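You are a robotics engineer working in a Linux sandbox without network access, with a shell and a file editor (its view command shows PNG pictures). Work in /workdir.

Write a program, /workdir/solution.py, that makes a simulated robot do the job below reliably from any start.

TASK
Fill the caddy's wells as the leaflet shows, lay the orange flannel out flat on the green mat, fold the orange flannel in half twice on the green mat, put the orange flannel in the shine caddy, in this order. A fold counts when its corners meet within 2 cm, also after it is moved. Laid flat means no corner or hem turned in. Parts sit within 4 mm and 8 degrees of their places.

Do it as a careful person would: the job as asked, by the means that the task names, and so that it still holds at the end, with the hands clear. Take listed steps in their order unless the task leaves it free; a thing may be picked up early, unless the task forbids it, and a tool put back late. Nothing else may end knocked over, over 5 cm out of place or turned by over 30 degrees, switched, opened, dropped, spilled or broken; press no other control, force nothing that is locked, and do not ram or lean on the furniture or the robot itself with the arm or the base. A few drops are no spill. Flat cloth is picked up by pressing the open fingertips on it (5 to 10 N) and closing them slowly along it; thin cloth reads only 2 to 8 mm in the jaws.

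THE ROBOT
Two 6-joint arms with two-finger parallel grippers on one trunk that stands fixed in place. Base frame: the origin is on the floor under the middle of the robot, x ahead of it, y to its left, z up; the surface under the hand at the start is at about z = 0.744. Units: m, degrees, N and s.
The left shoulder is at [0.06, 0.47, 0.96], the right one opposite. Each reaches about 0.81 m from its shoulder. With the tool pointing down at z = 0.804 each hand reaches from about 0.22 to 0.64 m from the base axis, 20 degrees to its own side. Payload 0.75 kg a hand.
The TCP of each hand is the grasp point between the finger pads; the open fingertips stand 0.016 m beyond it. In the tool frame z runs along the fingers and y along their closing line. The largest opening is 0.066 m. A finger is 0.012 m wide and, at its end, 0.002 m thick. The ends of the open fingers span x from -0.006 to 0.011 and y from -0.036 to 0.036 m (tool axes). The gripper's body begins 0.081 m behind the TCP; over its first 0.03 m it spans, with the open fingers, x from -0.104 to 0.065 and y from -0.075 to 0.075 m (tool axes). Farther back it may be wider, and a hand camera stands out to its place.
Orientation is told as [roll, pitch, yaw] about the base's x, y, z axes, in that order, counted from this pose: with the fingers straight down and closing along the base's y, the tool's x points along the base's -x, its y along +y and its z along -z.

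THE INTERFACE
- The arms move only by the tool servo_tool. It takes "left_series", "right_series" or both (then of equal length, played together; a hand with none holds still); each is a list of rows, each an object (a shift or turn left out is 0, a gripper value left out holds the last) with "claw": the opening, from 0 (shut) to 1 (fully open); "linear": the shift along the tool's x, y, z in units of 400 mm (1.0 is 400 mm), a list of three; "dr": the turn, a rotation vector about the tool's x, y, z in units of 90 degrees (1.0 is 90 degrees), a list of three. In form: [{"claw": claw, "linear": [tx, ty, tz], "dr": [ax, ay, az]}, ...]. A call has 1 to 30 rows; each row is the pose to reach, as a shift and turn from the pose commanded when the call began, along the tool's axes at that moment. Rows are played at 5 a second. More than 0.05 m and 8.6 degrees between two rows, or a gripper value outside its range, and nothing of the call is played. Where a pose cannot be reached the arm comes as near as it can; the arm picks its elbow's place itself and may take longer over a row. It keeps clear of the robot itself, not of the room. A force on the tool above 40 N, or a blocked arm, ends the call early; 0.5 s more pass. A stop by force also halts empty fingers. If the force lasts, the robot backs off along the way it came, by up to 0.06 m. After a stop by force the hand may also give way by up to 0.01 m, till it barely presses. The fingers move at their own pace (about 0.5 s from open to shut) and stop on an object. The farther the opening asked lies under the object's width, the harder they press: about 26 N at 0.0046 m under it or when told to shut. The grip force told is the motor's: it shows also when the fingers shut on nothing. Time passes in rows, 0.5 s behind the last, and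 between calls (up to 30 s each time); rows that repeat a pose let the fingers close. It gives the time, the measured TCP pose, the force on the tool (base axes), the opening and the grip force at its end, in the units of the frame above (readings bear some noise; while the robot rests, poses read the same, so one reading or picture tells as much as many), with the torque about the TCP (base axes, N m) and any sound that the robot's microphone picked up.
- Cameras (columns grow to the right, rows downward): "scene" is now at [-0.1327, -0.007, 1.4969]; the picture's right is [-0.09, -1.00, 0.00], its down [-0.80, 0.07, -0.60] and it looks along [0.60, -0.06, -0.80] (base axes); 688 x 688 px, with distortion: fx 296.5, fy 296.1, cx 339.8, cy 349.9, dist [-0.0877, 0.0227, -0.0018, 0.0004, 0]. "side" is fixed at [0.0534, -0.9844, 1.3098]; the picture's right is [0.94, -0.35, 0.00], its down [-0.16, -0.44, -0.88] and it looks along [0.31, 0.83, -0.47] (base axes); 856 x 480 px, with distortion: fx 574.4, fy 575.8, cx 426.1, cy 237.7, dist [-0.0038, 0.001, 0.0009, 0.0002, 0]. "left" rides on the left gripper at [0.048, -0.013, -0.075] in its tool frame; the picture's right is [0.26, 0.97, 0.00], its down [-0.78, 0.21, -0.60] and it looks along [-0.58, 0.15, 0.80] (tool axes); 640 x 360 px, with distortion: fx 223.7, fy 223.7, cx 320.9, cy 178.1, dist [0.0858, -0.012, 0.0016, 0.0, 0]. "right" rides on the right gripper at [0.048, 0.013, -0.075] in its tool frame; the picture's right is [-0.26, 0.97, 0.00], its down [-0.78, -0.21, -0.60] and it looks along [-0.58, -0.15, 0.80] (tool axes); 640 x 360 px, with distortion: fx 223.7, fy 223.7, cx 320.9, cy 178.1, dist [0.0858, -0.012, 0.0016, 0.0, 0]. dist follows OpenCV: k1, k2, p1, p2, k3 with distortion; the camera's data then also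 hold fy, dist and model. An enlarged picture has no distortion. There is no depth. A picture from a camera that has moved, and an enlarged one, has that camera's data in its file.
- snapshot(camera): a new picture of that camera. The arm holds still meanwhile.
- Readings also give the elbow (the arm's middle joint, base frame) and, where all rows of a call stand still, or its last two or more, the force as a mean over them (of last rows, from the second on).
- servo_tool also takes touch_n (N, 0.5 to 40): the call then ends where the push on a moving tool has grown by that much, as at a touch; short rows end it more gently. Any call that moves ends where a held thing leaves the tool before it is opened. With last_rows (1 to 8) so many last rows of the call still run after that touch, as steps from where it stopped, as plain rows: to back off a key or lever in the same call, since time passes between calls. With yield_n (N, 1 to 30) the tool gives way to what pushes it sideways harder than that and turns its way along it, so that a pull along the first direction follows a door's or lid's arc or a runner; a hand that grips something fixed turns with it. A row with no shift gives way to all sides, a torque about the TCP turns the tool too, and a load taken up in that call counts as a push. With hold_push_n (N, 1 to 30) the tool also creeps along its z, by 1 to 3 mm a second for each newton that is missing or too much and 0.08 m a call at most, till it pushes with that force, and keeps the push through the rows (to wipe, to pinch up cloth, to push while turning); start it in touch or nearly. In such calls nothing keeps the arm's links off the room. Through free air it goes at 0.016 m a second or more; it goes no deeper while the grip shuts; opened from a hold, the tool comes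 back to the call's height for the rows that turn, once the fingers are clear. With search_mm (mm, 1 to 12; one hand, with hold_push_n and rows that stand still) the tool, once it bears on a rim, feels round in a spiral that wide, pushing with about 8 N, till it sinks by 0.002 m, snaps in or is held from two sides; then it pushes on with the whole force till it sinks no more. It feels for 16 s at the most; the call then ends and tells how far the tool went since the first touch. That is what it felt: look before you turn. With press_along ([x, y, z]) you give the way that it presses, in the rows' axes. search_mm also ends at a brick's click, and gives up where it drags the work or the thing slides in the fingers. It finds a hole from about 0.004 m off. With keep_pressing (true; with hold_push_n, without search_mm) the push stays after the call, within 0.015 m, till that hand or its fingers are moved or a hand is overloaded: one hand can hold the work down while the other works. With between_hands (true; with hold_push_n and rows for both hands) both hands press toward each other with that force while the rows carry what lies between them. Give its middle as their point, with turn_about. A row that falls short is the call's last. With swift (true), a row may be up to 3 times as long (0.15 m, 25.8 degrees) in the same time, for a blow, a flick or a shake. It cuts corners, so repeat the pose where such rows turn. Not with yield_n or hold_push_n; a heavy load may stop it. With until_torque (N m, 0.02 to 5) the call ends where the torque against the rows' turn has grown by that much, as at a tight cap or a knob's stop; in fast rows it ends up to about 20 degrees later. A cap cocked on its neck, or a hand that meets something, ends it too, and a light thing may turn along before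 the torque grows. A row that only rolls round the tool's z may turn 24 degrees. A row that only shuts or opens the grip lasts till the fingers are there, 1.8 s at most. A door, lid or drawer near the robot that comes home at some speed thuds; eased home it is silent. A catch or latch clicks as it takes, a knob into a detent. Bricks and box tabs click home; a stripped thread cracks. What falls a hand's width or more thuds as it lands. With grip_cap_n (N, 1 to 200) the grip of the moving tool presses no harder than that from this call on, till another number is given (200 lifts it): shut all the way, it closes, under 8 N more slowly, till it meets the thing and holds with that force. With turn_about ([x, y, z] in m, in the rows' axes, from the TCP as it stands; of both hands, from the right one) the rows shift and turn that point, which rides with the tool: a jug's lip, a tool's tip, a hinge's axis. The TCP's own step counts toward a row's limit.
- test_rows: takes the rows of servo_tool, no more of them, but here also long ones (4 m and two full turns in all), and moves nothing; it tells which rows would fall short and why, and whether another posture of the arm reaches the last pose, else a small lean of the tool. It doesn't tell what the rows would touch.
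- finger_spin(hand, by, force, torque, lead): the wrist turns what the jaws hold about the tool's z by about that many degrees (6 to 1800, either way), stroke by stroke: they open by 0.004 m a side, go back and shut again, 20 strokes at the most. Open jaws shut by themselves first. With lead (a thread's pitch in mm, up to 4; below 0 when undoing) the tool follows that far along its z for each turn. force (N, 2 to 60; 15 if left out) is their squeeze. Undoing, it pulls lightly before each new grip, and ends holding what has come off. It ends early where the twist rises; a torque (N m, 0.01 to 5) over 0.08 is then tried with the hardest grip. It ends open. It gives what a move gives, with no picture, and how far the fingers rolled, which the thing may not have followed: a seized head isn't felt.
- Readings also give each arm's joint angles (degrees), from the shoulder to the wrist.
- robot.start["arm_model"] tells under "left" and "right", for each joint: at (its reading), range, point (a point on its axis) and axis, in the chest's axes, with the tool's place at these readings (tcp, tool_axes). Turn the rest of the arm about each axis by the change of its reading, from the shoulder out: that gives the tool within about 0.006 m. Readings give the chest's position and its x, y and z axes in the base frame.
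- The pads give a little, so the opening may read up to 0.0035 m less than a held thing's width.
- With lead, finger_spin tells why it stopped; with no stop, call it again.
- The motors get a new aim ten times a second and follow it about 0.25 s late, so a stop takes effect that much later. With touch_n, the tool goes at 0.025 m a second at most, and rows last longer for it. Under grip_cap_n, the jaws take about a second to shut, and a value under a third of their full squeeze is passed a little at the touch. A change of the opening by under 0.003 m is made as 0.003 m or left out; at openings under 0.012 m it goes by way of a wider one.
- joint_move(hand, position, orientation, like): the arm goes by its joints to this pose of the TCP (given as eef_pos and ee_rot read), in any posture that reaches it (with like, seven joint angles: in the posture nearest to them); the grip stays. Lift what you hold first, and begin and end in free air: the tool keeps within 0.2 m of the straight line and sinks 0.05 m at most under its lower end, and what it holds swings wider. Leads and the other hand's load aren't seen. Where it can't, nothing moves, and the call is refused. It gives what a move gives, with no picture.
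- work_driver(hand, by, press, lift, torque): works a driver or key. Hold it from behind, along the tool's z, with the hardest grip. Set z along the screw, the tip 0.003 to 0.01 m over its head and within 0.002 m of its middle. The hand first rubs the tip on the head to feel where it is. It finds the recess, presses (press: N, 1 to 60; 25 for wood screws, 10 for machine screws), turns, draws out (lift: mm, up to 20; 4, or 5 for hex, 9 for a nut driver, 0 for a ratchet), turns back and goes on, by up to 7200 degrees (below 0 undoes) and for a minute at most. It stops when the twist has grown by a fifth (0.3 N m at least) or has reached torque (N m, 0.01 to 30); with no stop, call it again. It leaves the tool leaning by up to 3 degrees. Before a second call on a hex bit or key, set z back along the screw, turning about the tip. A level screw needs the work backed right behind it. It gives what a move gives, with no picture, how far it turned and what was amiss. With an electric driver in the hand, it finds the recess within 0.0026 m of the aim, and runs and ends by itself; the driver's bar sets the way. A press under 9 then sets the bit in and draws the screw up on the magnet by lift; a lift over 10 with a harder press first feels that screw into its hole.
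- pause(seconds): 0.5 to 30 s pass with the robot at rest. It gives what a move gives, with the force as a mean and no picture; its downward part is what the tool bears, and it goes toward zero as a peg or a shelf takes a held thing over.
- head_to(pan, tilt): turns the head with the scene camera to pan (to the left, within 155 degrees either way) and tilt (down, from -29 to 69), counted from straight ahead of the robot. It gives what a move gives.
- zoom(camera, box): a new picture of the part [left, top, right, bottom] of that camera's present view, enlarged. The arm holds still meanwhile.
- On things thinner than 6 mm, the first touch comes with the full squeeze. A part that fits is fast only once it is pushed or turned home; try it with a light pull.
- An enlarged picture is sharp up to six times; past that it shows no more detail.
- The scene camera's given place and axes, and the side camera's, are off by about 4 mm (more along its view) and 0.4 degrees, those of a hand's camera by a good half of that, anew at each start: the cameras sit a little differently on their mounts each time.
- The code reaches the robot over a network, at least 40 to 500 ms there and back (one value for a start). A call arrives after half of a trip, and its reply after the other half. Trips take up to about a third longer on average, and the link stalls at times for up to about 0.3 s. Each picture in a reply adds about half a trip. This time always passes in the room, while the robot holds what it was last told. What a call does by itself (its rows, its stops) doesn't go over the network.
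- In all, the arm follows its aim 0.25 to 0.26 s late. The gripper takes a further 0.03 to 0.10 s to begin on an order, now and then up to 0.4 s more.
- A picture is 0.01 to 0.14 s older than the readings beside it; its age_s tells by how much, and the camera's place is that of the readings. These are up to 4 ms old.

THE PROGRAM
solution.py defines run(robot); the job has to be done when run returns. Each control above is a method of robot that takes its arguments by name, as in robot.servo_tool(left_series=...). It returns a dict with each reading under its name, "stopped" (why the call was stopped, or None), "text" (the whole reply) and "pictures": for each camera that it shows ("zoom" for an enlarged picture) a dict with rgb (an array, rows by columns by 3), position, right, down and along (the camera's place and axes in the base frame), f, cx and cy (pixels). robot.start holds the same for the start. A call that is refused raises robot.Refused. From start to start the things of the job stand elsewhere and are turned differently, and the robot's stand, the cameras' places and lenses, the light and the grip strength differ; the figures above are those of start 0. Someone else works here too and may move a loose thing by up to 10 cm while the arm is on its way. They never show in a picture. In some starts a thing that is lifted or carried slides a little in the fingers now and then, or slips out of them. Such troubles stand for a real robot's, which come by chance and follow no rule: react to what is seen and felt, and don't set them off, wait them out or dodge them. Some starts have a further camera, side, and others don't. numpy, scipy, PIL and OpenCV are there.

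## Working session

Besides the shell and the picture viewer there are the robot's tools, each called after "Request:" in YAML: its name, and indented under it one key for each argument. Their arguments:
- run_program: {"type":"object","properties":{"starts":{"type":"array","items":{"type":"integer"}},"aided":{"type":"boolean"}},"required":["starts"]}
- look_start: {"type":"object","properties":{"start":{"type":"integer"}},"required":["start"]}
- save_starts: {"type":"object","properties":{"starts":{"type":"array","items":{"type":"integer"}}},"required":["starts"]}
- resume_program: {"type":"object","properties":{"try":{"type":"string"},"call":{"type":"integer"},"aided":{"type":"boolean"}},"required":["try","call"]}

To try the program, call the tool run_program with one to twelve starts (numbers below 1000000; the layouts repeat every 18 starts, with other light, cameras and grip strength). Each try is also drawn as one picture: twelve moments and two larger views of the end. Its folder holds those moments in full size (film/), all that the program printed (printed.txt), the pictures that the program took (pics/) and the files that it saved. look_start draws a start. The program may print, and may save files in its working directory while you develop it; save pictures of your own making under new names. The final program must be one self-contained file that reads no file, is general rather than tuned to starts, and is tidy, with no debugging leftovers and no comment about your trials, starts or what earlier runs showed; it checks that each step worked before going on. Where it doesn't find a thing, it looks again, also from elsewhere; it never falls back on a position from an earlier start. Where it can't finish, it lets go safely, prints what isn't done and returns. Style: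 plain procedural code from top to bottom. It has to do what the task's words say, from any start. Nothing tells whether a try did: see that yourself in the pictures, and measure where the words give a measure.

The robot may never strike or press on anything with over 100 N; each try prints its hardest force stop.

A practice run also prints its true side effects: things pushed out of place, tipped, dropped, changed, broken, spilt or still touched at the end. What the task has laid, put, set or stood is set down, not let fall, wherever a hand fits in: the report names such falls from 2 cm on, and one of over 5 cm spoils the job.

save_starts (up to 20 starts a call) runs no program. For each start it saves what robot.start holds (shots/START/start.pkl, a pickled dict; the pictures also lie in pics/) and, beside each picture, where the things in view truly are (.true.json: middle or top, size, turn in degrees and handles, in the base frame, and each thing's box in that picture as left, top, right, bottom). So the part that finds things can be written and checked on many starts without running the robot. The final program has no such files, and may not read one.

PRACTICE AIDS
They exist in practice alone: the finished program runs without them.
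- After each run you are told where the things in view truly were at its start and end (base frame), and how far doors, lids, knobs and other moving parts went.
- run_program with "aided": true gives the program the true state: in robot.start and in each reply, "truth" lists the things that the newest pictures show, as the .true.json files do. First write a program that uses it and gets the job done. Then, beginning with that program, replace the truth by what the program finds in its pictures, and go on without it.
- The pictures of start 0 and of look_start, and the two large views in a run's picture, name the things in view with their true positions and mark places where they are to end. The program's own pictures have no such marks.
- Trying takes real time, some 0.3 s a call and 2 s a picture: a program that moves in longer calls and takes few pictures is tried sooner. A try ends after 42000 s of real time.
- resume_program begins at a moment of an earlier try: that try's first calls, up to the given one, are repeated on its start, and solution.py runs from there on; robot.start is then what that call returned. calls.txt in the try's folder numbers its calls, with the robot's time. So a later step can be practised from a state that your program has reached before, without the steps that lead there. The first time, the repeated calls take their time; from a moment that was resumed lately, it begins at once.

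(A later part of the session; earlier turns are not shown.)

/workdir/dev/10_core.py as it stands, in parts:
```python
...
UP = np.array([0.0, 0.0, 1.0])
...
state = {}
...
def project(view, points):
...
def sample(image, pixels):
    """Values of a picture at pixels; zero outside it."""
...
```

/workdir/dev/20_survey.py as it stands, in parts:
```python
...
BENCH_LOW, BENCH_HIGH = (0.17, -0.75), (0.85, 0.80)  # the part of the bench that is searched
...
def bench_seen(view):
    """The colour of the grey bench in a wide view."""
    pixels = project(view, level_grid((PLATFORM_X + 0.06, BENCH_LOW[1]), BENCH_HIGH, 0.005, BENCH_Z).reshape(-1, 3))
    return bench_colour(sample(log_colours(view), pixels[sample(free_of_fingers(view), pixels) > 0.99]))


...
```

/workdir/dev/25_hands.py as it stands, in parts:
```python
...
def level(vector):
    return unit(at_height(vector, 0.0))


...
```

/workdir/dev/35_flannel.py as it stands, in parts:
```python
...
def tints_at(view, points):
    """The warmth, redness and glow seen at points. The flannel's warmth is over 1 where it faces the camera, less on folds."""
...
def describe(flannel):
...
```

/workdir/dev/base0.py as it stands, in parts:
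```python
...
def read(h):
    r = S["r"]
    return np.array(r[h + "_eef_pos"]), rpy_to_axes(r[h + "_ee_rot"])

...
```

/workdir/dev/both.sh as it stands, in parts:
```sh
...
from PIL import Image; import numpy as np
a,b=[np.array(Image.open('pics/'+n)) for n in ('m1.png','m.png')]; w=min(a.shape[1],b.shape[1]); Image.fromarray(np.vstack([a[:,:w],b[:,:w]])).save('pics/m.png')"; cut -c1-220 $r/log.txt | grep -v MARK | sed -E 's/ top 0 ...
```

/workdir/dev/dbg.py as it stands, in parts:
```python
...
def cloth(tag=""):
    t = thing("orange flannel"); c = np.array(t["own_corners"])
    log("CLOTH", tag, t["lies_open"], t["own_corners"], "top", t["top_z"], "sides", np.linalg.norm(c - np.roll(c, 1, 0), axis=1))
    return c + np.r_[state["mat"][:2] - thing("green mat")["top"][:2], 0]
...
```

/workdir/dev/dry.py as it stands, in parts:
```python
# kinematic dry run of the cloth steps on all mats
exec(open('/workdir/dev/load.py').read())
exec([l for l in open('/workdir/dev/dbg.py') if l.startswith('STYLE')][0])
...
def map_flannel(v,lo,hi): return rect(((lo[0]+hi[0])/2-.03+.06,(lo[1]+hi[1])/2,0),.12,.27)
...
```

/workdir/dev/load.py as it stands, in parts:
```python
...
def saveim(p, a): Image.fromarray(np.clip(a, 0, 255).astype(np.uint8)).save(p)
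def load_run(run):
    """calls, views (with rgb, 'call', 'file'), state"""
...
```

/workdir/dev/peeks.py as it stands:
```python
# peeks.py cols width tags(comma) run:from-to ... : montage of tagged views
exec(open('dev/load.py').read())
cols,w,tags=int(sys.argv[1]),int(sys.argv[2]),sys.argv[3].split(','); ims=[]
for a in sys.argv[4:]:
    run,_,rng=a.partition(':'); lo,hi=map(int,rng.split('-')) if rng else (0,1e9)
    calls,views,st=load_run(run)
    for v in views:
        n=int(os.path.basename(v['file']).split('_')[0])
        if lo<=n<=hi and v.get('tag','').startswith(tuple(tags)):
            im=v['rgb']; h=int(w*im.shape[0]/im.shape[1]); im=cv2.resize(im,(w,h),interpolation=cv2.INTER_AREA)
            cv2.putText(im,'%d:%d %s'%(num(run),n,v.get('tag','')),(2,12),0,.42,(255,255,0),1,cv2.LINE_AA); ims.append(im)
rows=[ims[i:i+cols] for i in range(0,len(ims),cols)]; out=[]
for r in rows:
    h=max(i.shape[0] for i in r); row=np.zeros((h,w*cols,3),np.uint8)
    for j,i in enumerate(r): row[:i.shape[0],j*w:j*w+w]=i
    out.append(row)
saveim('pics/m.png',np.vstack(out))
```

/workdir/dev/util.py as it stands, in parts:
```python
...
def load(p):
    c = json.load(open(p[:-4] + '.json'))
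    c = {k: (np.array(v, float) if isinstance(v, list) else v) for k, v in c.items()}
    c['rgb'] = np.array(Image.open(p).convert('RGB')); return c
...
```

```bash
cd /workdir && python3 dev/peeks.py 6 300 "look first_fold,look laid,look opened,look second_fold,look crimped" runs/100_start{12,19,26,35,7}; for s in 3 5 7 9 11 12 19 26 35; do grep -E "TOP|FREE|DOUBLED|THICK" runs/100_start$s/log.txt | cut -d' ' -f3- | cut -c1-70 | tr '\n' ';'; echo; done
```

```text
FREE [-0.0026  0.1508 -0.002  -0.1212] flaw 0.003;FREE [ 0.004   0.1369  0.0033 -0.1351] flaw 0.003;FREE [-0.0008  0.1331 -0.0029 -0.142 ] flaw 0.005;DOUBLED [0.058 0.062 0.065];THICK 0.0054 covered 0.00;TOP [66. 71.] [0.3259 0.0345 0.745 ];TOP [66. 71.] [0.3284 0.0334 0.745 ];TOP [65. 73.] [0.333 0.038 0.745];THICK 0.0038;
FREE [ 0.0349  0.1877 -0.0047 -0.0828] flaw 0.006;FREE [ 0.0057  0.1257 -0.009  -0.1472] flaw 0.005;FREE [-0.0135  0.1163 -0.0011 -0.1595] flaw 0.013;FREE [-0.0165  0.1372 -0.0035 -0.1376] flaw 0.004;DOUBLED [0.068 0.071 0.071];THICK 0.0064 covered 0.00;TOP [70. 67.] [0.3183 0.2133 0.745 ];STOPPED servo_tool stopped in row 6 (left hand): the held thing left t;TOP [70. 67.] [0.3241 0.2126 0.745 ];THICK 0.0036;
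STOPPED servo_tool stopped in row 3 (right hand): it sank and bears ag;FREE [ 0.0693  0.1894  0.0271 -0.0675] flaw 0.007;FREE [ 0.0291  0.1416 -0.0371 -0.1254] flaw 0.005;FREE [-0.0009  0.1332 -0.0026 -0.1361] flaw 0.013;FREE [-0.0148  0.1284  0.0046 -0.1474] flaw 0.007;DOUBLED [0.06  0.06  0.057];THICK 0.0033 covered 0.00;TOP [79. 76.] [0.3178 0.0117 0.745 ];TOP [78. 78.] [0.3229 0.0128 0.745 ];THICK 0.0033;
FREE [-0.0066  0.1439 -0.006  -0.1282] flaw 0.004;FREE [-0.0058  0.1372 -0.0078 -0.137 ] flaw 0.004;FREE [-0.0033  0.1348 -0.0006 -0.1384] flaw 0.005;DOUBLED [0.062 0.061 0.058];THICK 0.0044 covered 0.00;TOP [68. 71.] [0.3209 0.2197 0.745 ];STOPPED servo_tool stopped in row 6 (left hand): the held thing left t;TOP [68. 71.] [0.323  0.2201 0.745 ];THICK 0.0040;
STOPPED servo_tool stopped in row 3 (right hand): the held thing left ;STOPPED servo_tool stopped in row 3 (right hand): it sank and bears ag;FREE [-0.0065  0.1531 -0.0096 -0.1197] flaw 0.011;FREE [ 0.0035  0.1338  0.004  -0.1392] flaw 0.010;FREE [-0.0254  0.1126 -0.0054 -0.1617] flaw 0.004;FREE [-0.006   0.1365  0.0151 -0.1395] flaw 0.005;DOUBLED [0.068 0.073 0.074];STOPPED servo_tool stopped in row 6 (right hand): the held thing left ;THICK 0.0032 covered 0.00;TOP [70. 69.] [0.3385 0.1448 0.745 ];STOPPED servo_tool stopped in row 6 (left hand): the held thing left t;TOP [70. 72.] [0.3453 0.1477 0.745 ];STOPPED servo_tool stopped in row 6 (left hand): the held thing left t;THICK 0.0037;
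FREE [ 0.0307  0.0362  0.0994 -0.1088] flaw 0.077;FREE [ 0.0329  0.0368  0.0991 -0.1075] flaw 0.078;FREE [ 0.0622  0.1768  0.039  -0.0939] flaw 0.006;FREE [-0.0267  0.1257 -0.0272 -0.1463] flaw 0.019;FREE [ 0.0235  0.1394 -0.0021 -0.1335] flaw 0.015;DOUBLED [0.065 0.066 0.066];THICK 0.0029 covered 0.00;TOP [73. 58.] [0.3406 0.0527 0.745 ];STOPPED servo_tool stopped in row 6 (left hand): the held thing left t;TOP [74. 60.] [0.3417 0.0524 0.745 ];STOPPED servo_tool stopped in row 6 (left hand): the held thing left t;THICK 0.0033;
FREE [ 0.0069  0.1565  0.0191 -0.115 ] flaw 0.006;FREE [-0.0088  0.1359 -0.0001 -0.1367] flaw 0.007;FREE [ 0.0003  0.1252  0.0049 -0.1323] flaw 0.022;FREE [ 0.0045  0.1466  0.0068 -0.1245] flaw 0.011;FREE [-0.0151  0.1276  0.0022 -0.1466] flaw 0.012;DOUBLED [0.053 0.052 0.05 ];THICK 0.0027 covered 0.00;TOP [83. 79.] [0.3368 0.0023 0.745 ];TOP [84. 80.] [ 0.3323 -0.0004  0.745 ];THICK 0.0037;
FREE [-0.0029  0.0998  0.0129 -0.1738] flaw 0.003;FREE [-0.0024  0.1384  0.0106 -0.1358] flaw 0.003;FREE [ 0.0172  0.1534 -0.0004 -0.1202] flaw 0.003;FREE [ 0.0049  0.1352 -0.0085 -0.1388] flaw 0.003;DOUBLED [0.053 0.056 0.057];THICK 0.0032 covered 0.00;TOP [75. 74.] [0.3304 0.0669 0.745 ];STOPPED servo_tool stopped in row 6 (left hand): the held thing left t;TOP [74. 74.] [0.3315 0.0716 0.745 ];THICK 0.0029;
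FREE [ 0.1246  0.1467  0.0431 -0.0054] flaw 0.068;FREE [ 0.1244  0.1514  0.0522 -0.0161] flaw 0.061;FREE [ 0.0121  0.1424 -0.0015 -0.1303] flaw 0.005;FREE [-0.0052  0.1429 -0.0077 -0.13  ] flaw 0.005;DOUBLED [0.061 0.062 0.062];THICK 0.0033 covered 0.00;TOP [85. 65.] [0.3429 0.011  0.745 ];TOP [84. 65.] [0.3434 0.0102 0.745 ];TOP [85. 65.] [0.3407 0.0047 0.745 ];THICK 0.0025;
```

View /workdir/pics/m.png

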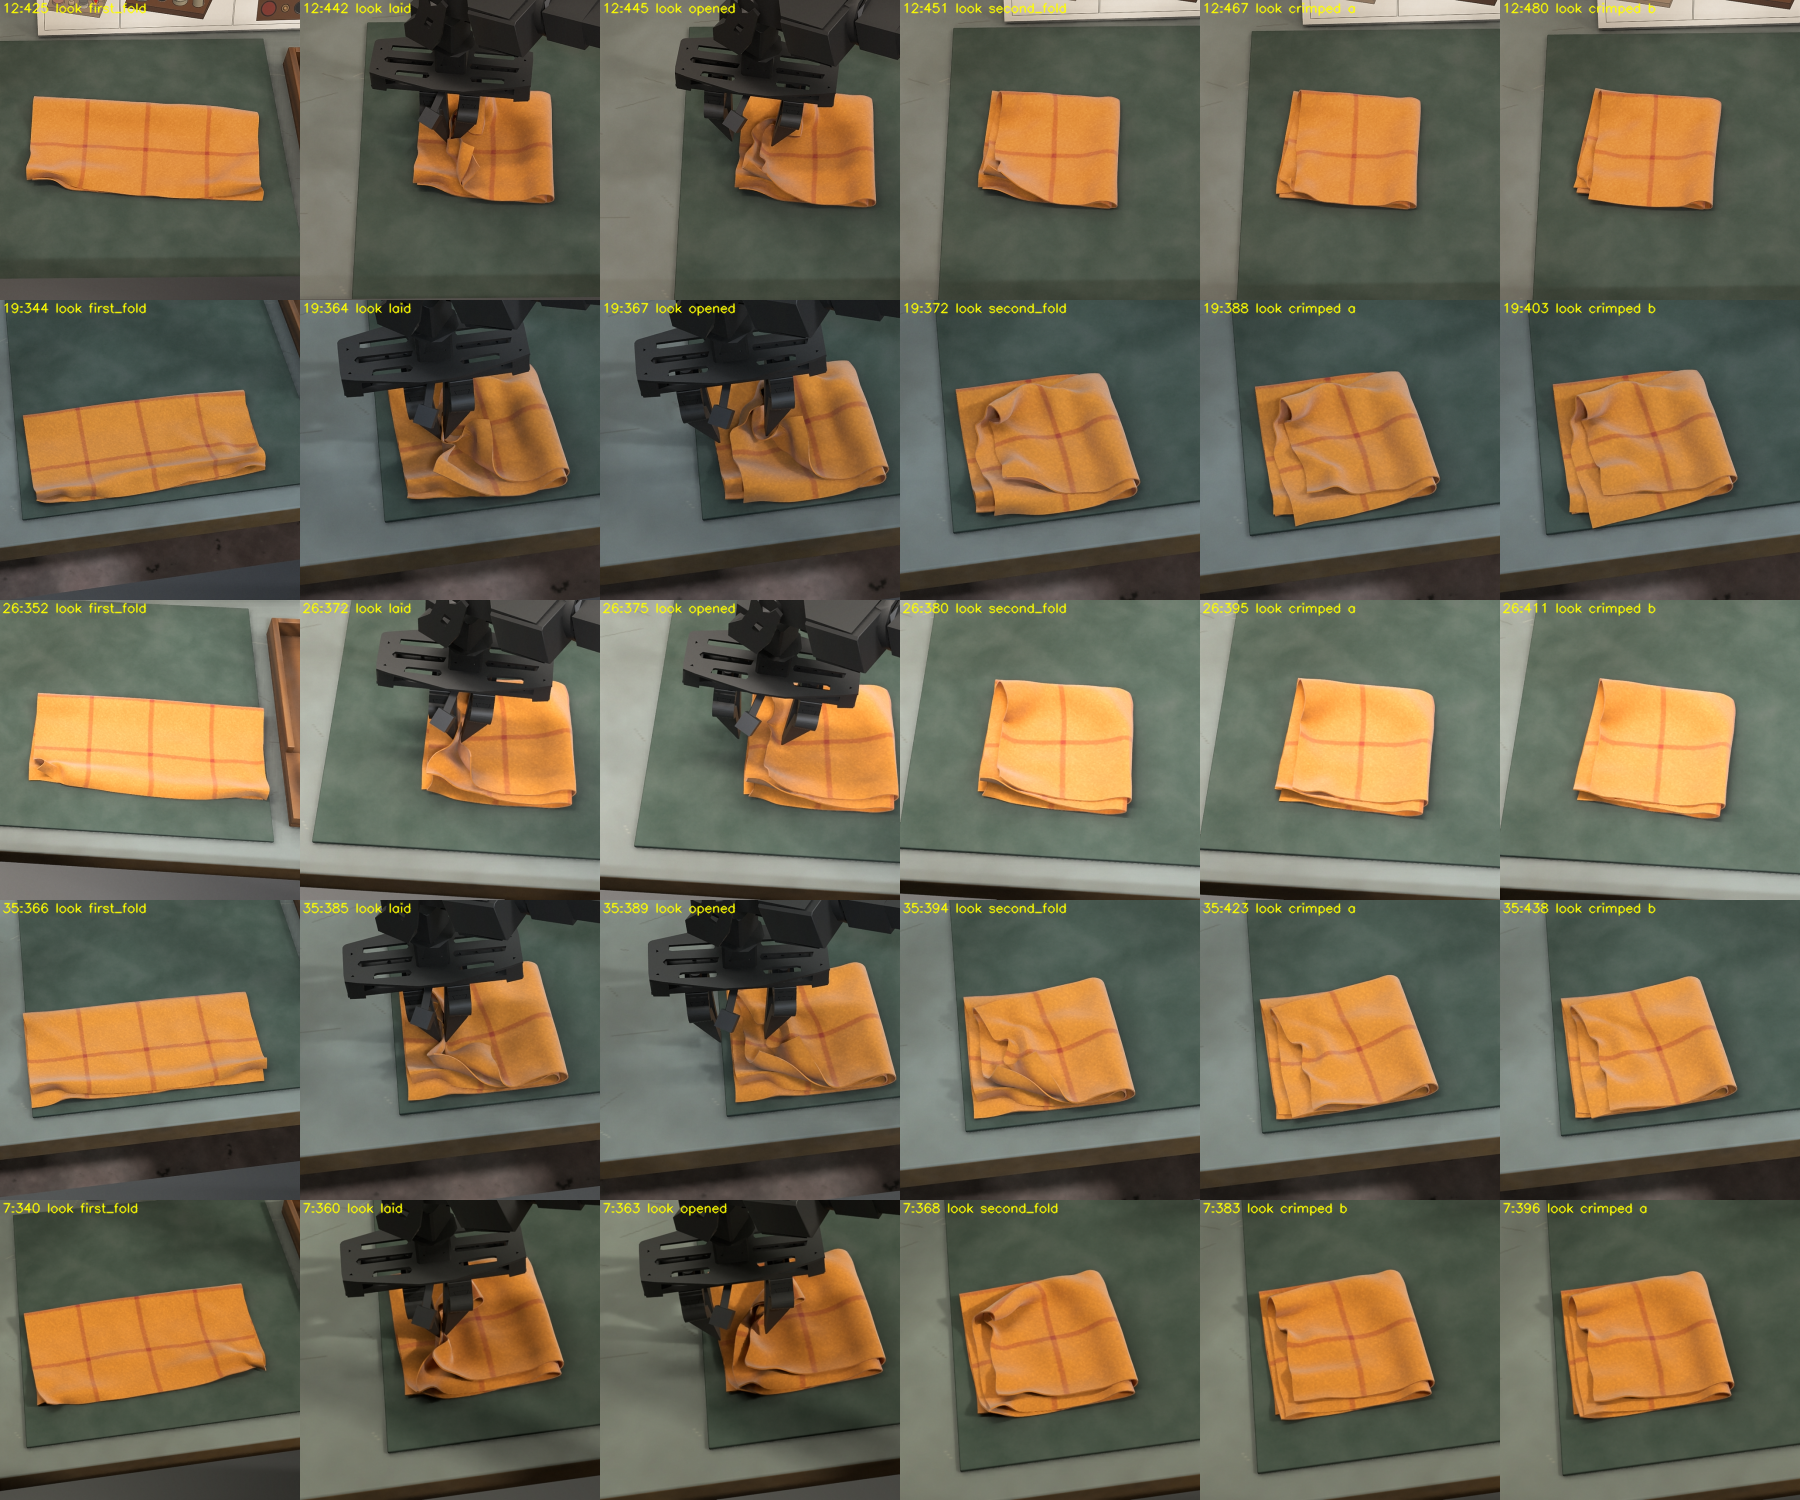

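```bash
cd /workdir && python3 dev/peeks.py 7 270 "look round" runs/100_start{14,31} && cp pics/m.png pics/m1.png; for s in 14 31; do grep -E "round|TURN|DRAW|STROKE|FLAT|FREE|HANG|STOP" runs/100_start$s/log.txt | grep -v MARK | sed -E 's/\[\[.*//; s/  +/ /g' | cut -c1-120; done
```

```text
110 t158 STOPPED servo_tool stopped in row 3 (right hand): it sank and bears again, or is held from two sides; the comma
216 t319 CLOTH look round0 A 0.430 S [170. 181. 198. 191.] G [21. 27. 32. 36.] N 70 [ 12. 23. 22. -7. 14. -19. 170.] 0.3
216 t319 FLAT? dents 0.015 gaps 0.036 tucks 0.036
216 t319 FLAT? dents 0.015 gaps 0.036 tucks 0.036
216 t319 DRAW left [0.4114 0.3585 0.745 ] 64 [ 0.33 -0.0037 0.774 ]
234 t350 CLOTH look round1 A 0.722 S [249. 170. 309. 249.] G [10. 40. 12. 9.] N 79 [ 23. 29. 28. -44. -21. 16. 157.] 0.6
234 t350 FLAT? dents 0.026 gaps 0.040 tucks 0.029
234 t350 FLAT? dents 0.026 gaps 0.040 tucks 0.029
234 t350 TURN right 18 18 276 [ 0.3897 -0.0303 0.4973 0.1754] span 0.234
250 t382 FREE [ 0.0783 0.1489 0.0068 -0.0571] flaw 0.036
254 t389 FREE [ 0.078 0.1531 0.003 -0.0571] flaw 0.033
261 t401 CLOTH look round2 A 0.769 S [265. 166. 293. 283.] G [16. 49. 8. 30.] N 22 [ 22. 3. 17. 6. 2. 1. 246.] 0.72 
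261 t401 FLAT? dents 0.038 gaps 0.049 tucks 0.011
261 t401 FLAT? dents 0.038 gaps 0.049 tucks 0.011
261 t401 TURN left 18 18 273 [0.388 0.1946 0.2705 0.0001] span 0.234
278 t433 FREE [ 0.0138 0.1581 -0.0094 -0.1121] flaw 0.006
282 t440 FREE [ 0.0124 0.1357 -0.0067 -0.1363] flaw 0.006
289 t451 CLOTH look round3 A 1.026 S [273. 273. 276. 278.] G [27. 3. 9. 9.] N 7 [ 3. 7. 7. -2. -3. -5. 274.] 0.95 
289 t451 FLAT? dents 0.002 gaps 0.027 tucks 0.004
289 t451 FLAT? dents 0.002 gaps 0.027 tucks 0.004
289 t451 TURN left 18 18 271 [ 0.2728 0.151 0.2597 -0.0794] span 0.231
305 t480 FREE [-0.0131 0.1411 -0.0225 -0.1225] flaw 0.012
309 t487 FREE [ 0.0089 0.1336 -0.0037 -0.1305] flaw 0.010
316 t499 CLOTH look round4 A 1.045 S [277. 277. 273. 282.] G [ 1. 18. 6. 9.] N 10 [ 10. 5. 6. 2. 2. 2. 264.] 0.97 
316 t499 FLAT? dents 0.002 gaps 0.018 tucks 0.003
316 t499 FLAT? dents 0.002 gaps 0.018 tucks 0.003
316 t499 STROKE left [0.2609 0.1779 0.745 ] 223 0
330 t525 CLOTH look round5 A 1.045 S [278. 276. 273. 282.] G [ 1. 13. 6. 9.] N 8 [ 8. 5. 4. 2. 2. 2. 267.] 0.97 
330 t525 FLAT? dents 0.002 gaps 0.013 tucks 0.003
330 t525 FLAT? dents 0.002 gaps 0.013 tucks 0.003
344 t546 CLOTH look round6 A 1.056 S [277. 282. 275. 276.] G [4. 7. 5. 4.] N 5 [ 5. 5. 4. 3. 2. 2. 275.] 1.0 
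344 t546 FLAT? dents 0.001 gaps 0.007 tucks 0.003
344 t546 FLAT? dents 0.001 gaps 0.007 tucks 0.003
142 t209 STOPPED servo_tool stopped in row 3 (right hand): the held thing left the tool; the commanded pose is now the m
163 t236 STOPPED servo_tool stopped in row 3 (right hand): the held thing left the tool; the commanded pose is now the m
252 t360 CLOTH look round0 A 0.336 S [135. 165. 214. 146.] G [22. 18. 38. 6.] N 62 [ 9. 20. 19. 3. 13. -39. 181.] 0.28 
252 t360 FLAT? dents 0.024 gaps 0.038 tucks 0.040
252 t360 FLAT? dents 0.024 gaps 0.038 tucks 0.040
252 t360 DRAW left [0.5462 0.1725 0.745 ] 46 [ 0.3332 -0.04 0.774 ]
270 t393 CLOTH look round1 A 0.512 S [170. 156. 234. 255.] G [ 6. 35. 28. 19.] N 46 [ 21. 23. 19. -3. -11. -46. 218.] 0.
270 t393 FLAT? dents 0.014 gaps 0.035 tucks 0.037
270 t393 FLAT? dents 0.014 gaps 0.035 tucks 0.037
270 t393 TURN left 18 18 206 [ 0.3339 0.1046 0.3253 -0.051 ] span 0.164
293 t436 CLOTH look round2 A 0.476 S [149. 184. 273. 229.] G [ 0. 37. 24. 34.] N 83 [ 6. 29. 29. -1. 9. 24. 151.] 0.4 
293 t436 FLAT? dents 0.044 gaps 0.037 tucks 0.023
293 t436 FLAT? dents 0.044 gaps 0.037 tucks 0.023
293 t436 DRAW right [0.481 0.0258 0.745 ] -72 [ 0.3332 -0.04 0.774 ]
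311 t468 CLOTH look round3 A 0.468 S [127. 181. 240. 223.] G [ 2. 22. 8. 29.] N 39 [ 6. 2. 8. -20. -17. -10. 214.] 0.41 
311 t468 FLAT? dents 0.018 gaps 0.029 tucks 0.035
311 t468 FLAT? dents 0.018 gaps 0.029 tucks 0.035
311 t468 TURN left 18 18 214 [ 0.3516 0.0767 0.3049 -0.0869] span 0.172
327 t499 FREE [ 0.0442 0.0976 0.0344 -0.0742] flaw 0.068
331 t507 FREE [ 0.0373 0.1011 0.0282 -0.0752] flaw 0.065
338 t519 CLOTH look round4 A 0.717 S [220. 240. 178. 274.] G [13. 2. 12. 6.] N 65 [ 4. 5. 4. -1. -10. -16. 177.] 0.68 
338 t519 FLAT? dents 0.010 gaps 0.013 tucks 0.025
338 t519 FLAT? dents 0.010 gaps 0.013 tucks 0.025
338 t519 TURN left 18 18 172 [ 0.3866 0.0989 0.36 -0.0308] span 0.134
354 t550 FREE [-0.0014 0.1178 0.0309 -0.1319] flaw 0.020
358 t558 FREE [-0.0064 0.1364 0.0406 -0.1249] flaw 0.019
365 t570 CLOTH look round5 A 0.870 S [232. 260. 264. 269.] G [44. 13. 2. 16.] N 11 [ 11. 2. 6. 10. 1. 0. 261.] 0.81 
365 t570 FLAT? dents 0.020 gaps 0.044 tucks 0.027
365 t570 FLAT? dents 0.020 gaps 0.044 tucks 0.027
365 t570 TURN left 18 18 264 [ 0.3418 0.1236 0.3649 -0.0943] span 0.220
381 t602 FREE [-0.0056 0.1348 0.0086 -0.1332] flaw 0.012
388 t620 CLOTH look round6 A 1.022 S [269. 280. 277. 269.] G [ 1. 3. 17. 2.] N 12 [ 4. 12. 11. -1. -8. -10. 271.] 0.95 
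388 t620 FLAT? dents 0.008 gaps 0.017 tucks 0.007
388 t620 FLAT? dents 0.008 gaps 0.017 tucks 0.007
388 t620 STROKE right [ 0.3198 -0.1969 0.745 ] -42 0
```

View /workdir/pics/m1.png

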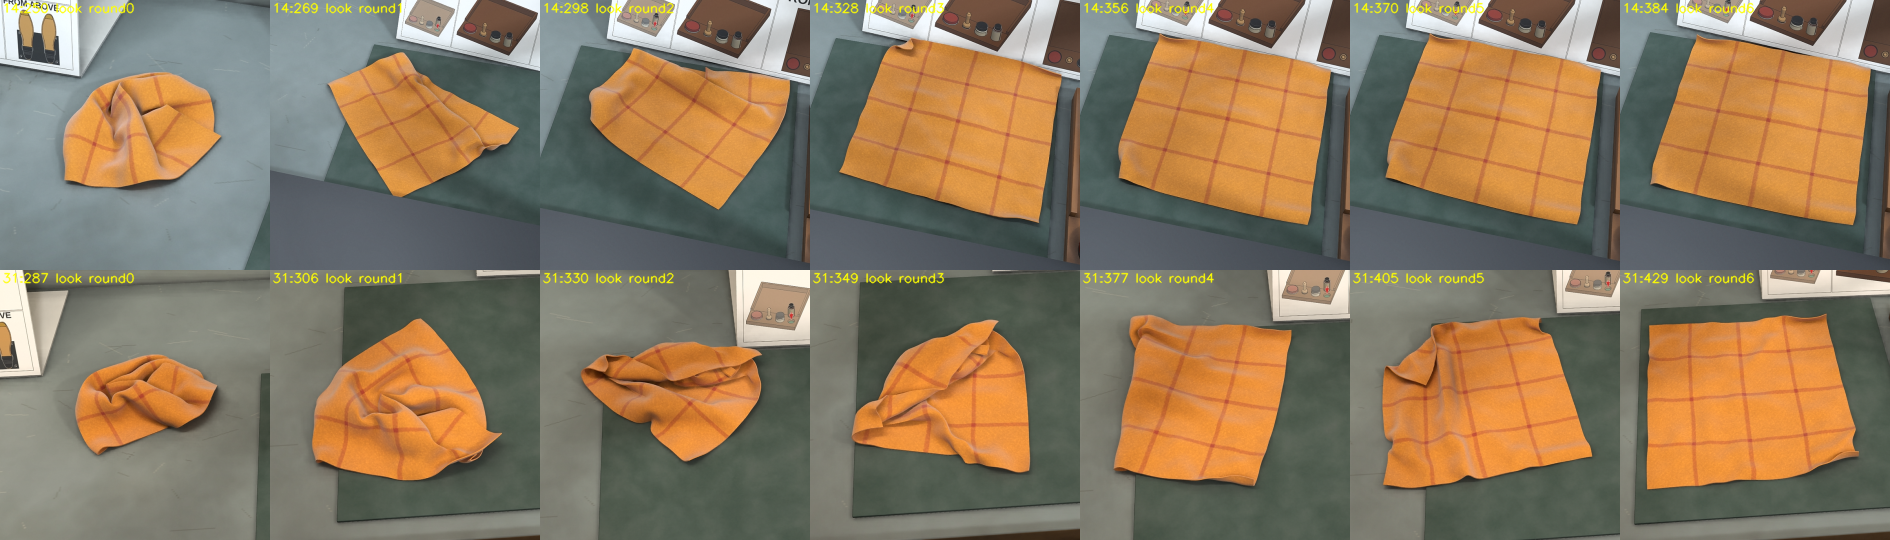

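```bash
cd /workdir && cat > dev/t75.py <<'EOF'
# t75.py size runs... : near corners before and after fold 1
exec(open('dev/load.py').read())
ims=[]; s=int(sys.argv[1])
for run in sys.argv[2:]:
    calls,views,st=load_run(run)
    k=[i for i,v in enumerate(views) if v.get('tag','')=='look first_fold'][-1]
    before=[v for v in views[:k] if v.get('tag','').startswith('look round')][-1]
    for v,which in ((before,'NL'),(views[k],'NL'),(before,'NR'),(views[k],'NR')):
        c=np.array(v['truth']['orange flannel']['own_corners']); m=c.mean(0)
        d={'NL':(-1,1),'NR':(-1,-1)}[which]
        p=c[np.argmax((c-m)[:,:2]@d)]
        q=project(v,np.array([np.r_[p[:2]-0.02*np.array(d),0.75]]))[0].astype(int); r=int(np.linalg.norm(np.diff(project(v,np.array([p,p+[0,.045,0]])),axis=0)))
        im=np.ascontiguousarray(np.pad(v['rgb'],((r,r),(r,r),(0,0)))[q[1]:q[1]+2*r,q[0]:q[0]+2*r])
        im=cv2.resize(im,(s,s),interpolation=cv2.INTER_CUBIC)
        cv2.putText(im,'%s %s z%.0f'%(run[9:],which,1000*(p[2]-.744)),(2,12),0,.42,(255,255,0),1,cv2.LINE_AA); ims.append(im)
while len(ims)%8: ims.append(0*ims[0])
saveim('pics/m.png',np.vstack([np.hstack(ims[i:i+8]) for i in range(0,len(ims),8)]))
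EOF
python3 dev/t75.py 220 runs/100_start{3,5,7,9,11,12,19,26,35}; for s in 3 5 7 9 11 12 19 26 35; do grep -E " HEM " runs/100_start$s/log.txt | tail -1; done; cat dev/load.py
```

```text
279 t394 HEM ['0.0028', '0.0028']
306 t434 HEM ['0.0024', '0.0030']
290 t434 HEM ['0.0026', '0.0030']
332 t514 HEM ['0.0029', '0.0028']
290 t424 HEM ['0.0020', '0.0035']
368 t635 HEM ['0.0029', '0.0027']
292 t469 HEM ['0.0030', '0.0030']
299 t442 HEM ['0.0029', '0.0029']
313 t487 HEM ['0.0028', '0.0029']
import glob, pickle, json, os, sys
for _f in sorted(glob.glob('/workdir/dev/[1-8][0-9]_*.py')): exec(compile(open(_f).read(), _f, 'exec'))
from PIL import Image
np.set_printoptions(precision=4, suppress=True, linewidth=220)
def saveim(p, a): Image.fromarray(np.clip(a, 0, 255).astype(np.uint8)).save(p)
def load_run(run):
    """calls, views (with rgb, 'call', 'file'), state"""
    calls, views, st = pickle.load(open(run + '/log.pkl', 'rb'))
    fs = [f for f in sorted(glob.glob(run + '/pics/*.png'), key=lambda f: int(os.path.basename(f).split('_')[0])) if not os.path.basename(f).startswith('000')]
    out = []; fs = fs[len(fs) - len(views):]
    for (k, v), f in zip(views, fs):
        v = dict(v); v['rgb'] = np.array(Image.open(f).convert('RGB')); v['call'] = k; v['file'] = f; v.pop('colours', None); out.append(v)
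    assert len(fs) == len(views), (len(fs), len(views))
    return calls, out, st
def truth_of(start):
    return {t['name']: t for t in json.load(open(f'/workdir/shots/{start % 18}/pics/000_scene.true.json'))['things']}
def num(run): return int(run.rstrip('/').split('start')[-1])
def tool_view(v):
    return placed(v, v['mount'][0], v['mount'][1])
def replay_aims(calls):
    """commanded pose per hand after each call (valid while no stops)"""
    aim={}; out=[]
    for name,args,rep in calls:
        if name=='joint_move':
            aim[args['hand']]=(np.array(args['position']),Rotation.from_euler('xyz',args['orientation'],degrees=True).as_matrix()@FINGERS_DOWN)
        if name=='servo_tool':
            for h in HANDS:
                if h+'_series' in args and h in aim:
                    r=args[h+'_series'][-1]; p,R=aim[h]
                    aim[h]=(p+R@np.array(r.get('linear',[0,0,0]))*.4, R@turn(np.array(r.get('dr',[0,0,0]))*math.pi/2))
                    if rep['stopped'] or 'hold_push_n' in args: aim.pop(h)
        out.append(dict(aim))
    return out
def rep_pose(rep,h):
    return np.array(rep[h+'_eef_pos']),Rotation.from_euler('xyz',rep[h+'_ee_rot'],degrees=True).as_matrix()@FINGERS_DOWN
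def jac(h,q):
    p,R=pose_of(h,q); J=np.zeros((6,6))
    for i in range(6):
        p2,R2=pose_of(h,q+np.eye(6)[i]*1e-5); J[:3,i]=(p2-p)/1e-5; J[3:,i]=turn_between(R,R2)/1e-5
    return J
```

View /workdir/pics/m.png

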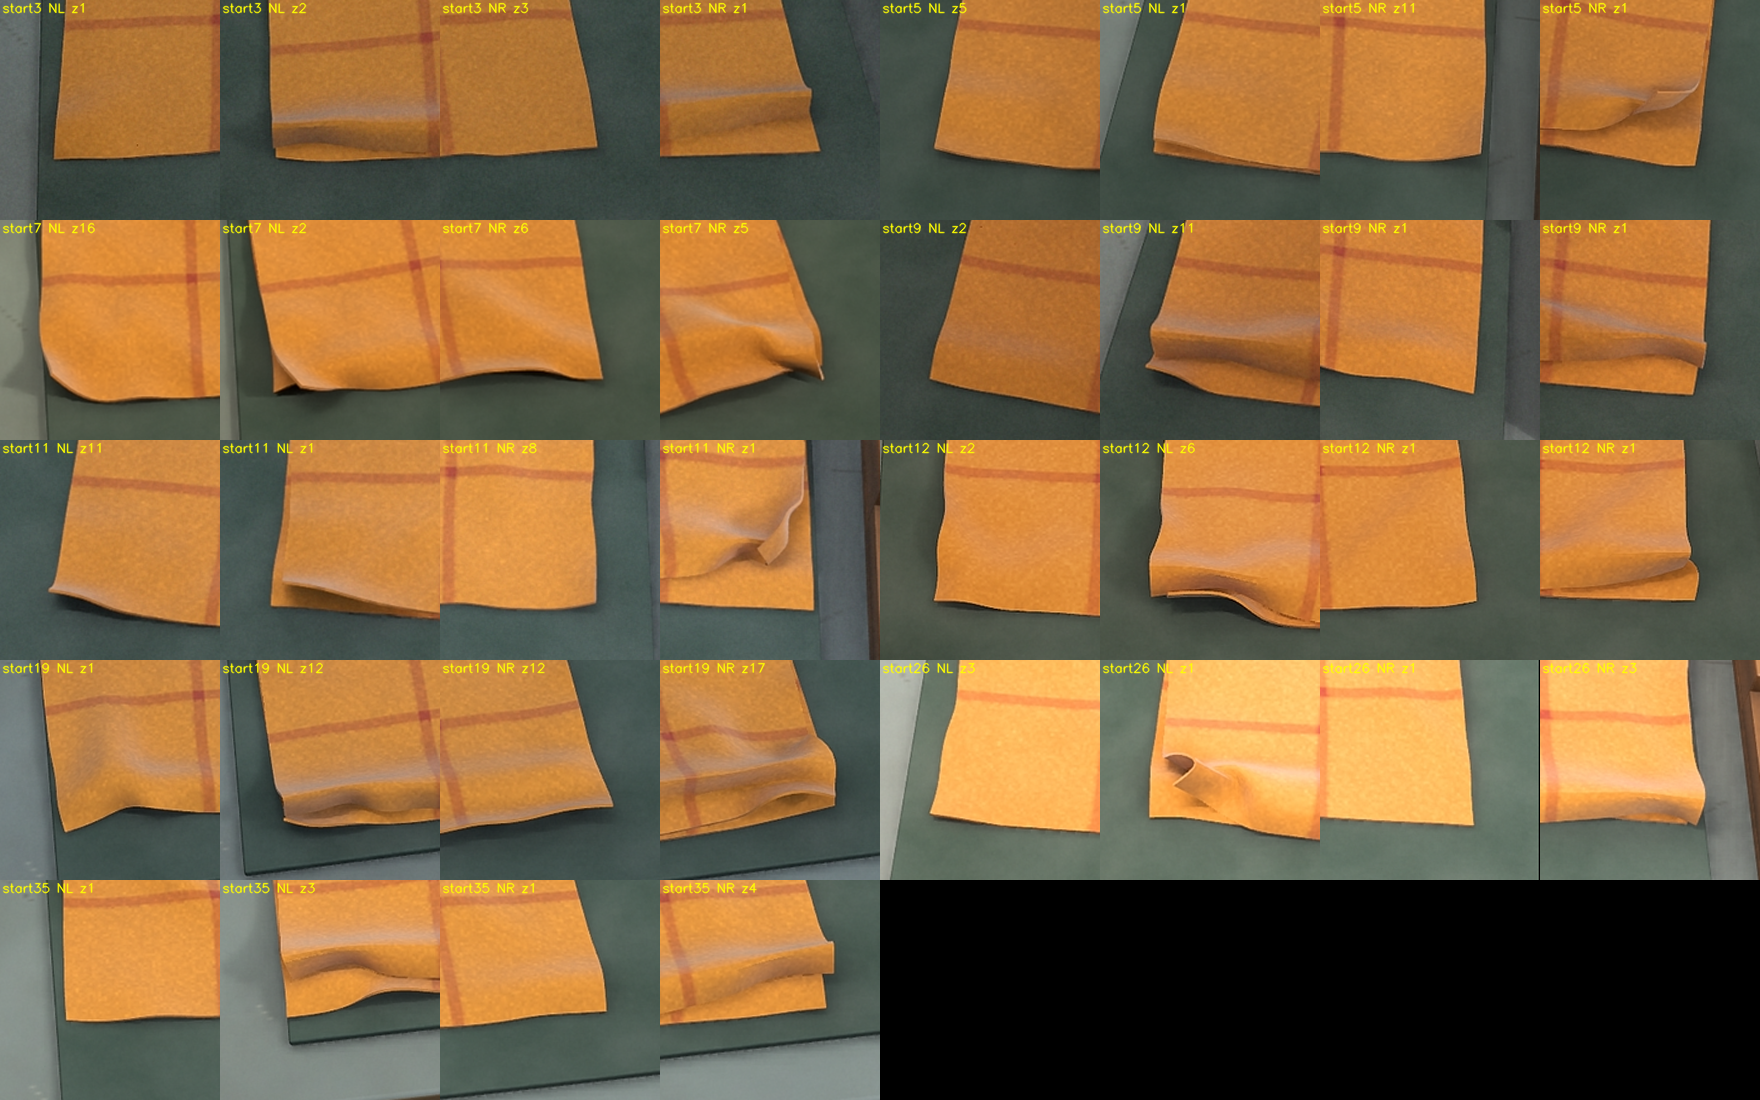

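```bash
cd /workdir && cat > dev/t76.py <<'EOF'
# t76.py runs... : stripe of the top layer before the release of fold 2, against the result
exec(open('dev/load.py').read())
def log(*a): pass
ims=[]
for run in sys.argv[1:]:
    calls,views,st=load_run(run); state.update(st)
    tag=lambda t:[i for i,v in enumerate(views) if v.get('tag','').startswith(t)]
    def fl(k):
        state['bench']=bench_seen(views[k-1]); r=map_flannel(views[k-1],BENCH_LOW,BENCH_HIGH,.003); p=r['grid'][r['mask']]
        return describe(map_flannel(views[k],p.min(0)-.025,p.max(0)+.025))
    f=fl(tag('look first_fold')[-1]); beside,target,corner,closed=f['box']
    ex,ey=level(beside-target),level(corner-target)
    out=[]
    for t in ('look laid','look opened','look second_fold','look crimped'):
        v=views[tag(t)[-1]]
        a,b=np.meshgrid(np.arange(-.02,.15,.001),np.arange(-.02,.16,.001),indexing='ij')
        pts=target+a[...,None]*ex+b[...,None]*ey+(0.012 if t!='look crimped' else .006)*UP
        w,r,g=tints_at(v,pts); r=r-np.median(r[w>.9])-.25*np.maximum(np.median(w[w>.9])-w,0); r=np.where(w>.5,r,np.nan)
        c=np.nan_to_num(np.clip(r[:,7:-7]-np.maximum(r[:,:-14],r[:,14:]),-.02,.15))
        prof=c[25:95].mean(0); lo=50; k=lo+prof[lo:125].argmax(); 
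        c2=np.nan_to_num(np.clip(r[7:-7]-np.maximum(r[:-14],r[14:]),-.02,.15)); prof2=c2[:,k+10:k+45].mean(1); j=45+prof2[45:110].argmax()
        out.append('%3d(%.2f) %3d(%.2f)'%(k+7-20,prof[k],j+7-20,prof2[j]))
        if t=='look laid': ims.append(cv2.resize(sample(v['rgb'],project(v,pts))[::-1],None,fx=2,fy=2))
    c=np.array(views[tag('look crimped')[-1]]['truth']['orange flannel']['own_corners'])+np.r_[st['mat'][:2]-np.array(views[-1]['truth']['green mat']['top'][:2]),0]
    c=c[np.argsort(c[:,2])]
    print(run[5:],' | '.join(out),' ',' '.join('(%3.0f %3.0f)'%(1000*(p-target)@ey,1000*(p-target)@ex) for p in c))
while len(ims)%5: ims.append(0*ims[0])
saveim('pics/m.png',np.vstack([np.hstack(ims[i:i+5]) for i in range(0,len(ims),5)]))
EOF
python3 dev/t76.py runs/100_start{3,5,7,9,11,12,19,26,35}
```

```text
100_start3  71(0.10)  57(0.12) |  72(0.12)  56(0.12) |  69(0.11)  56(0.12) |  63(0.09)  65(0.13)   ( -0  -3) (  1   7) ( -1   8) (  0  11)
100_start5  77(0.10)  57(0.10) |  76(0.10)  56(0.11) |  76(0.11)  56(0.12) |  77(0.09)  68(0.12)   (  9   9) (  7   9) (  8  15) ( 15  12)
100_start7  80(0.10)  70(0.10) |  81(0.11)  70(0.10) |  80(0.11)  70(0.11) |  78(0.10)  78(0.11)   ( -4  14) (  6   6) (  2   5) ( 15  16)
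100_start9  74(0.10)  60(0.11) |  73(0.11)  59(0.12) |  73(0.12)  59(0.12) |  74(0.09)  70(0.12)   (  4  10) (  4  15) (  6  12) ( 13  18)
100_start11  65(0.08)  62(0.11) |  67(0.08)  62(0.07) |  37(0.03)  58(0.12) |  37(0.03)  65(0.12)   (-40  13) (-37  23) (-38  11) (-34  21)
100_start12  88(0.12)  51(0.08) |  88(0.12)  51(0.08) |  62(0.12)  50(0.11) |  66(0.12)  61(0.11)   (-14  17) (-10  10) (  3   1) (  2  26)
100_start19  87(0.06)  66(0.05) |  87(0.11)  68(0.08) |  86(0.12)  65(0.07) |  91(0.10)  73(0.07)   ( 20 -12) (  5   5) (  3   7) ( 34  14)
100_start26  90(0.08)  66(0.09) |  90(0.07)  66(0.09) |  65(0.13)  64(0.12) |  61(0.14)  70(0.14)   (-16  16) (-11   3) (-14   6) (  1   4)
100_start35  95(0.07)  57(0.04) |  96(0.07)  57(0.04) |  96(0.07)  57(0.04) | 105(0.05)  69(0.04)   ( 15  -3) ( 17   1) ( 29  -7) ( 46  -4)
```

View /workdir/pics/m.png

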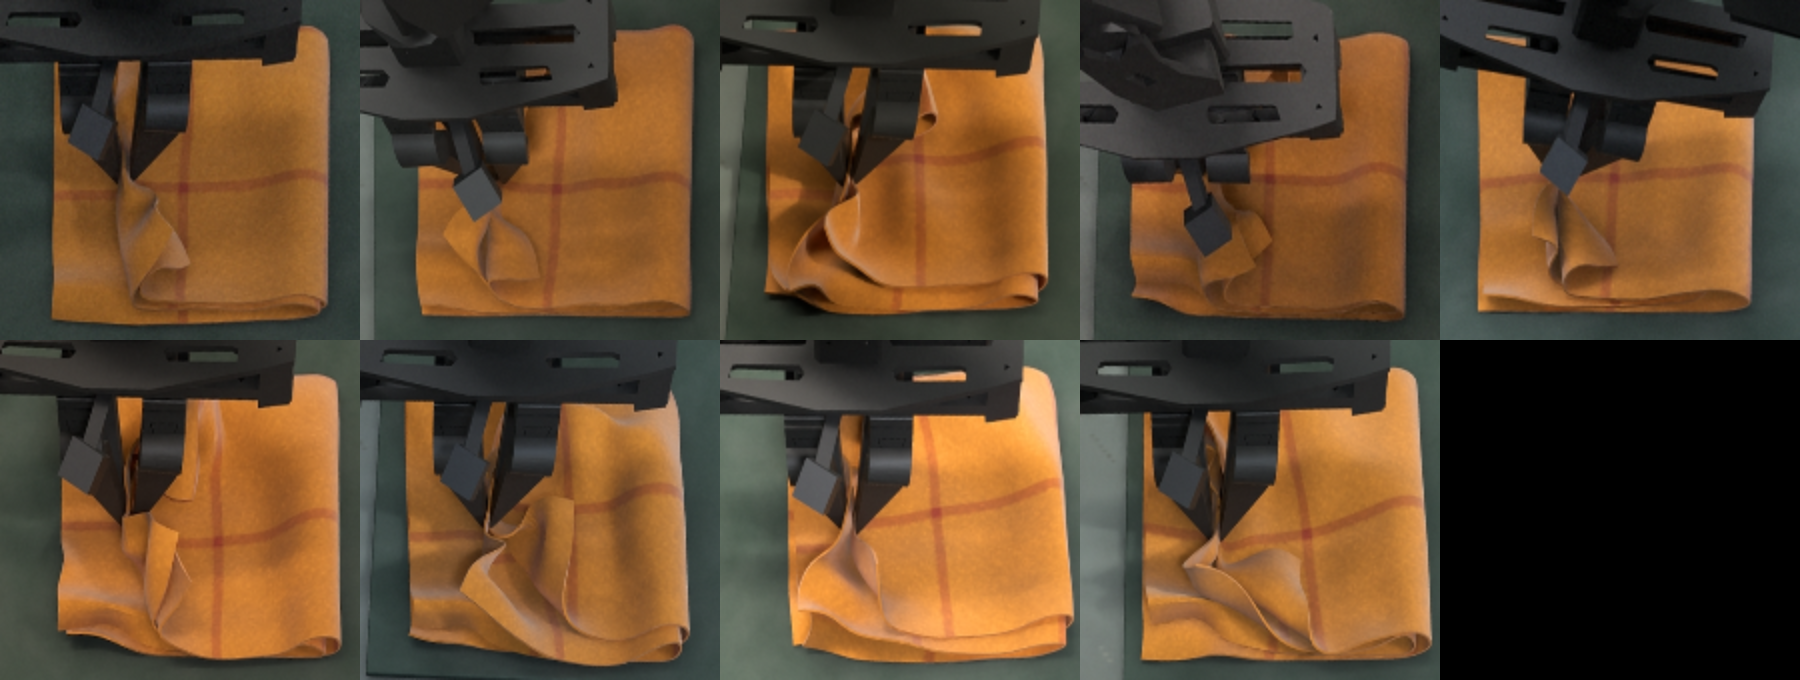

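```bash
cd /workdir && sed -n '/^def fingers_round/,$p' dev/30_parts.py | head -5; grep -n "^def \|^[A-Z_]* =" dev/30_parts.py; sed -n '/^def take/,$p' dev/30_parts.py | head -5; python3 - <<'EOF'
import pickle,numpy as np
calls,views,st=pickle.load(open('runs/100_start22/log.pkl','rb'))
for i in range(162,169):
    n,a,r=calls[i]; print(i+1,n,len(a.get('right_series',[])),r.get('right_eef_pos'),r.get('right_grip_width'),r.get('stopped'),[l for l in r['text'].splitlines() if 'sound' in l or 'thud' in l])
EOF
```

```text
8:GREEN = ((-1, 1, 0), 0.1, 3.0)
12:PARTS = [
26:LYING = [heading(angle) for angle in np.radians(np.arange(0, 360, 12))]
29:def girth(part, z):
33:def outline_marks(part, eye):
53:def edge_field(view, blur):
62:def foot_of(part, place, axis):
67:def coloured(view, points, colour):
74:def match_part(view, part, feet, axis, cell):
98:def around(place, reach, cell):
102:def fanned(axis, degrees):
106:def spot_part(view, part, places, axes=(UP,)):
122:def bench_views():
138:def find_part(number):
167:def close_look(hand, part, place, axis):
176:def held_foot(view, part, foot):
190:def well_place(number):
194:def well_seen(view, number, foot):
211:def leaning_top(views, number):
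225:def look_at_wells():
237:CLEAR_Z = BENCH_Z + 0.1  # over the tallest part
238:PITCHES = np.radians([0, -8, 8, -16, 16, 24, 32])
241:def open_width(part):
245:def holds(hand):
249:def hand_room(pose, width, things):
261:def best_grip(hand, part, place, things, pitches):
273:def over(hand, point, axes):
282:def withdraw(hand, part):
289:def grip_point(part, place, axis, axes):
295:def pick(hand, part, place, axis, axes):
321:def carry(hand, foot, points, axes, step=0.018):
329:def lift(hand, foot, end, things):
341:def stand_on_mat(hand, part, foot, spot, axes, things):
352:def stand_up(part, place, axis, spot, things):
380:def insert(number, foot, axes, things):
410:def straighten(number, view):
435:def free_spot(things):
443:def hand_over(part, place, spot, things):
456:def fill_well(number):
486:def fill_wells():
163 servo_tool 1 [0.3626, -0.0106, 0.7793] 0.0622 None []
164 servo_tool 2 [0.3618, -0.0095, 0.7796] 0.0428 None []
165 servo_tool 4 [0.3605, -0.011, 0.8327] 0.0436 None []
166 servo_tool 21 [0.3608, -0.0098, 0.8369] 0.0 stopped in row 1 (right hand): the held thing left the tool; the commanded pose is now the measured one []
167 servo_tool 2 [0.3607, -0.0111, 0.8371] 0.062 None ['heard: thud']
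168 servo_tool 2 [0.3618, -0.01, 0.8493] 0.062 None []
169 joint_move 0 [0.3632, -0.0073, 0.8581] 0.062 None []
```

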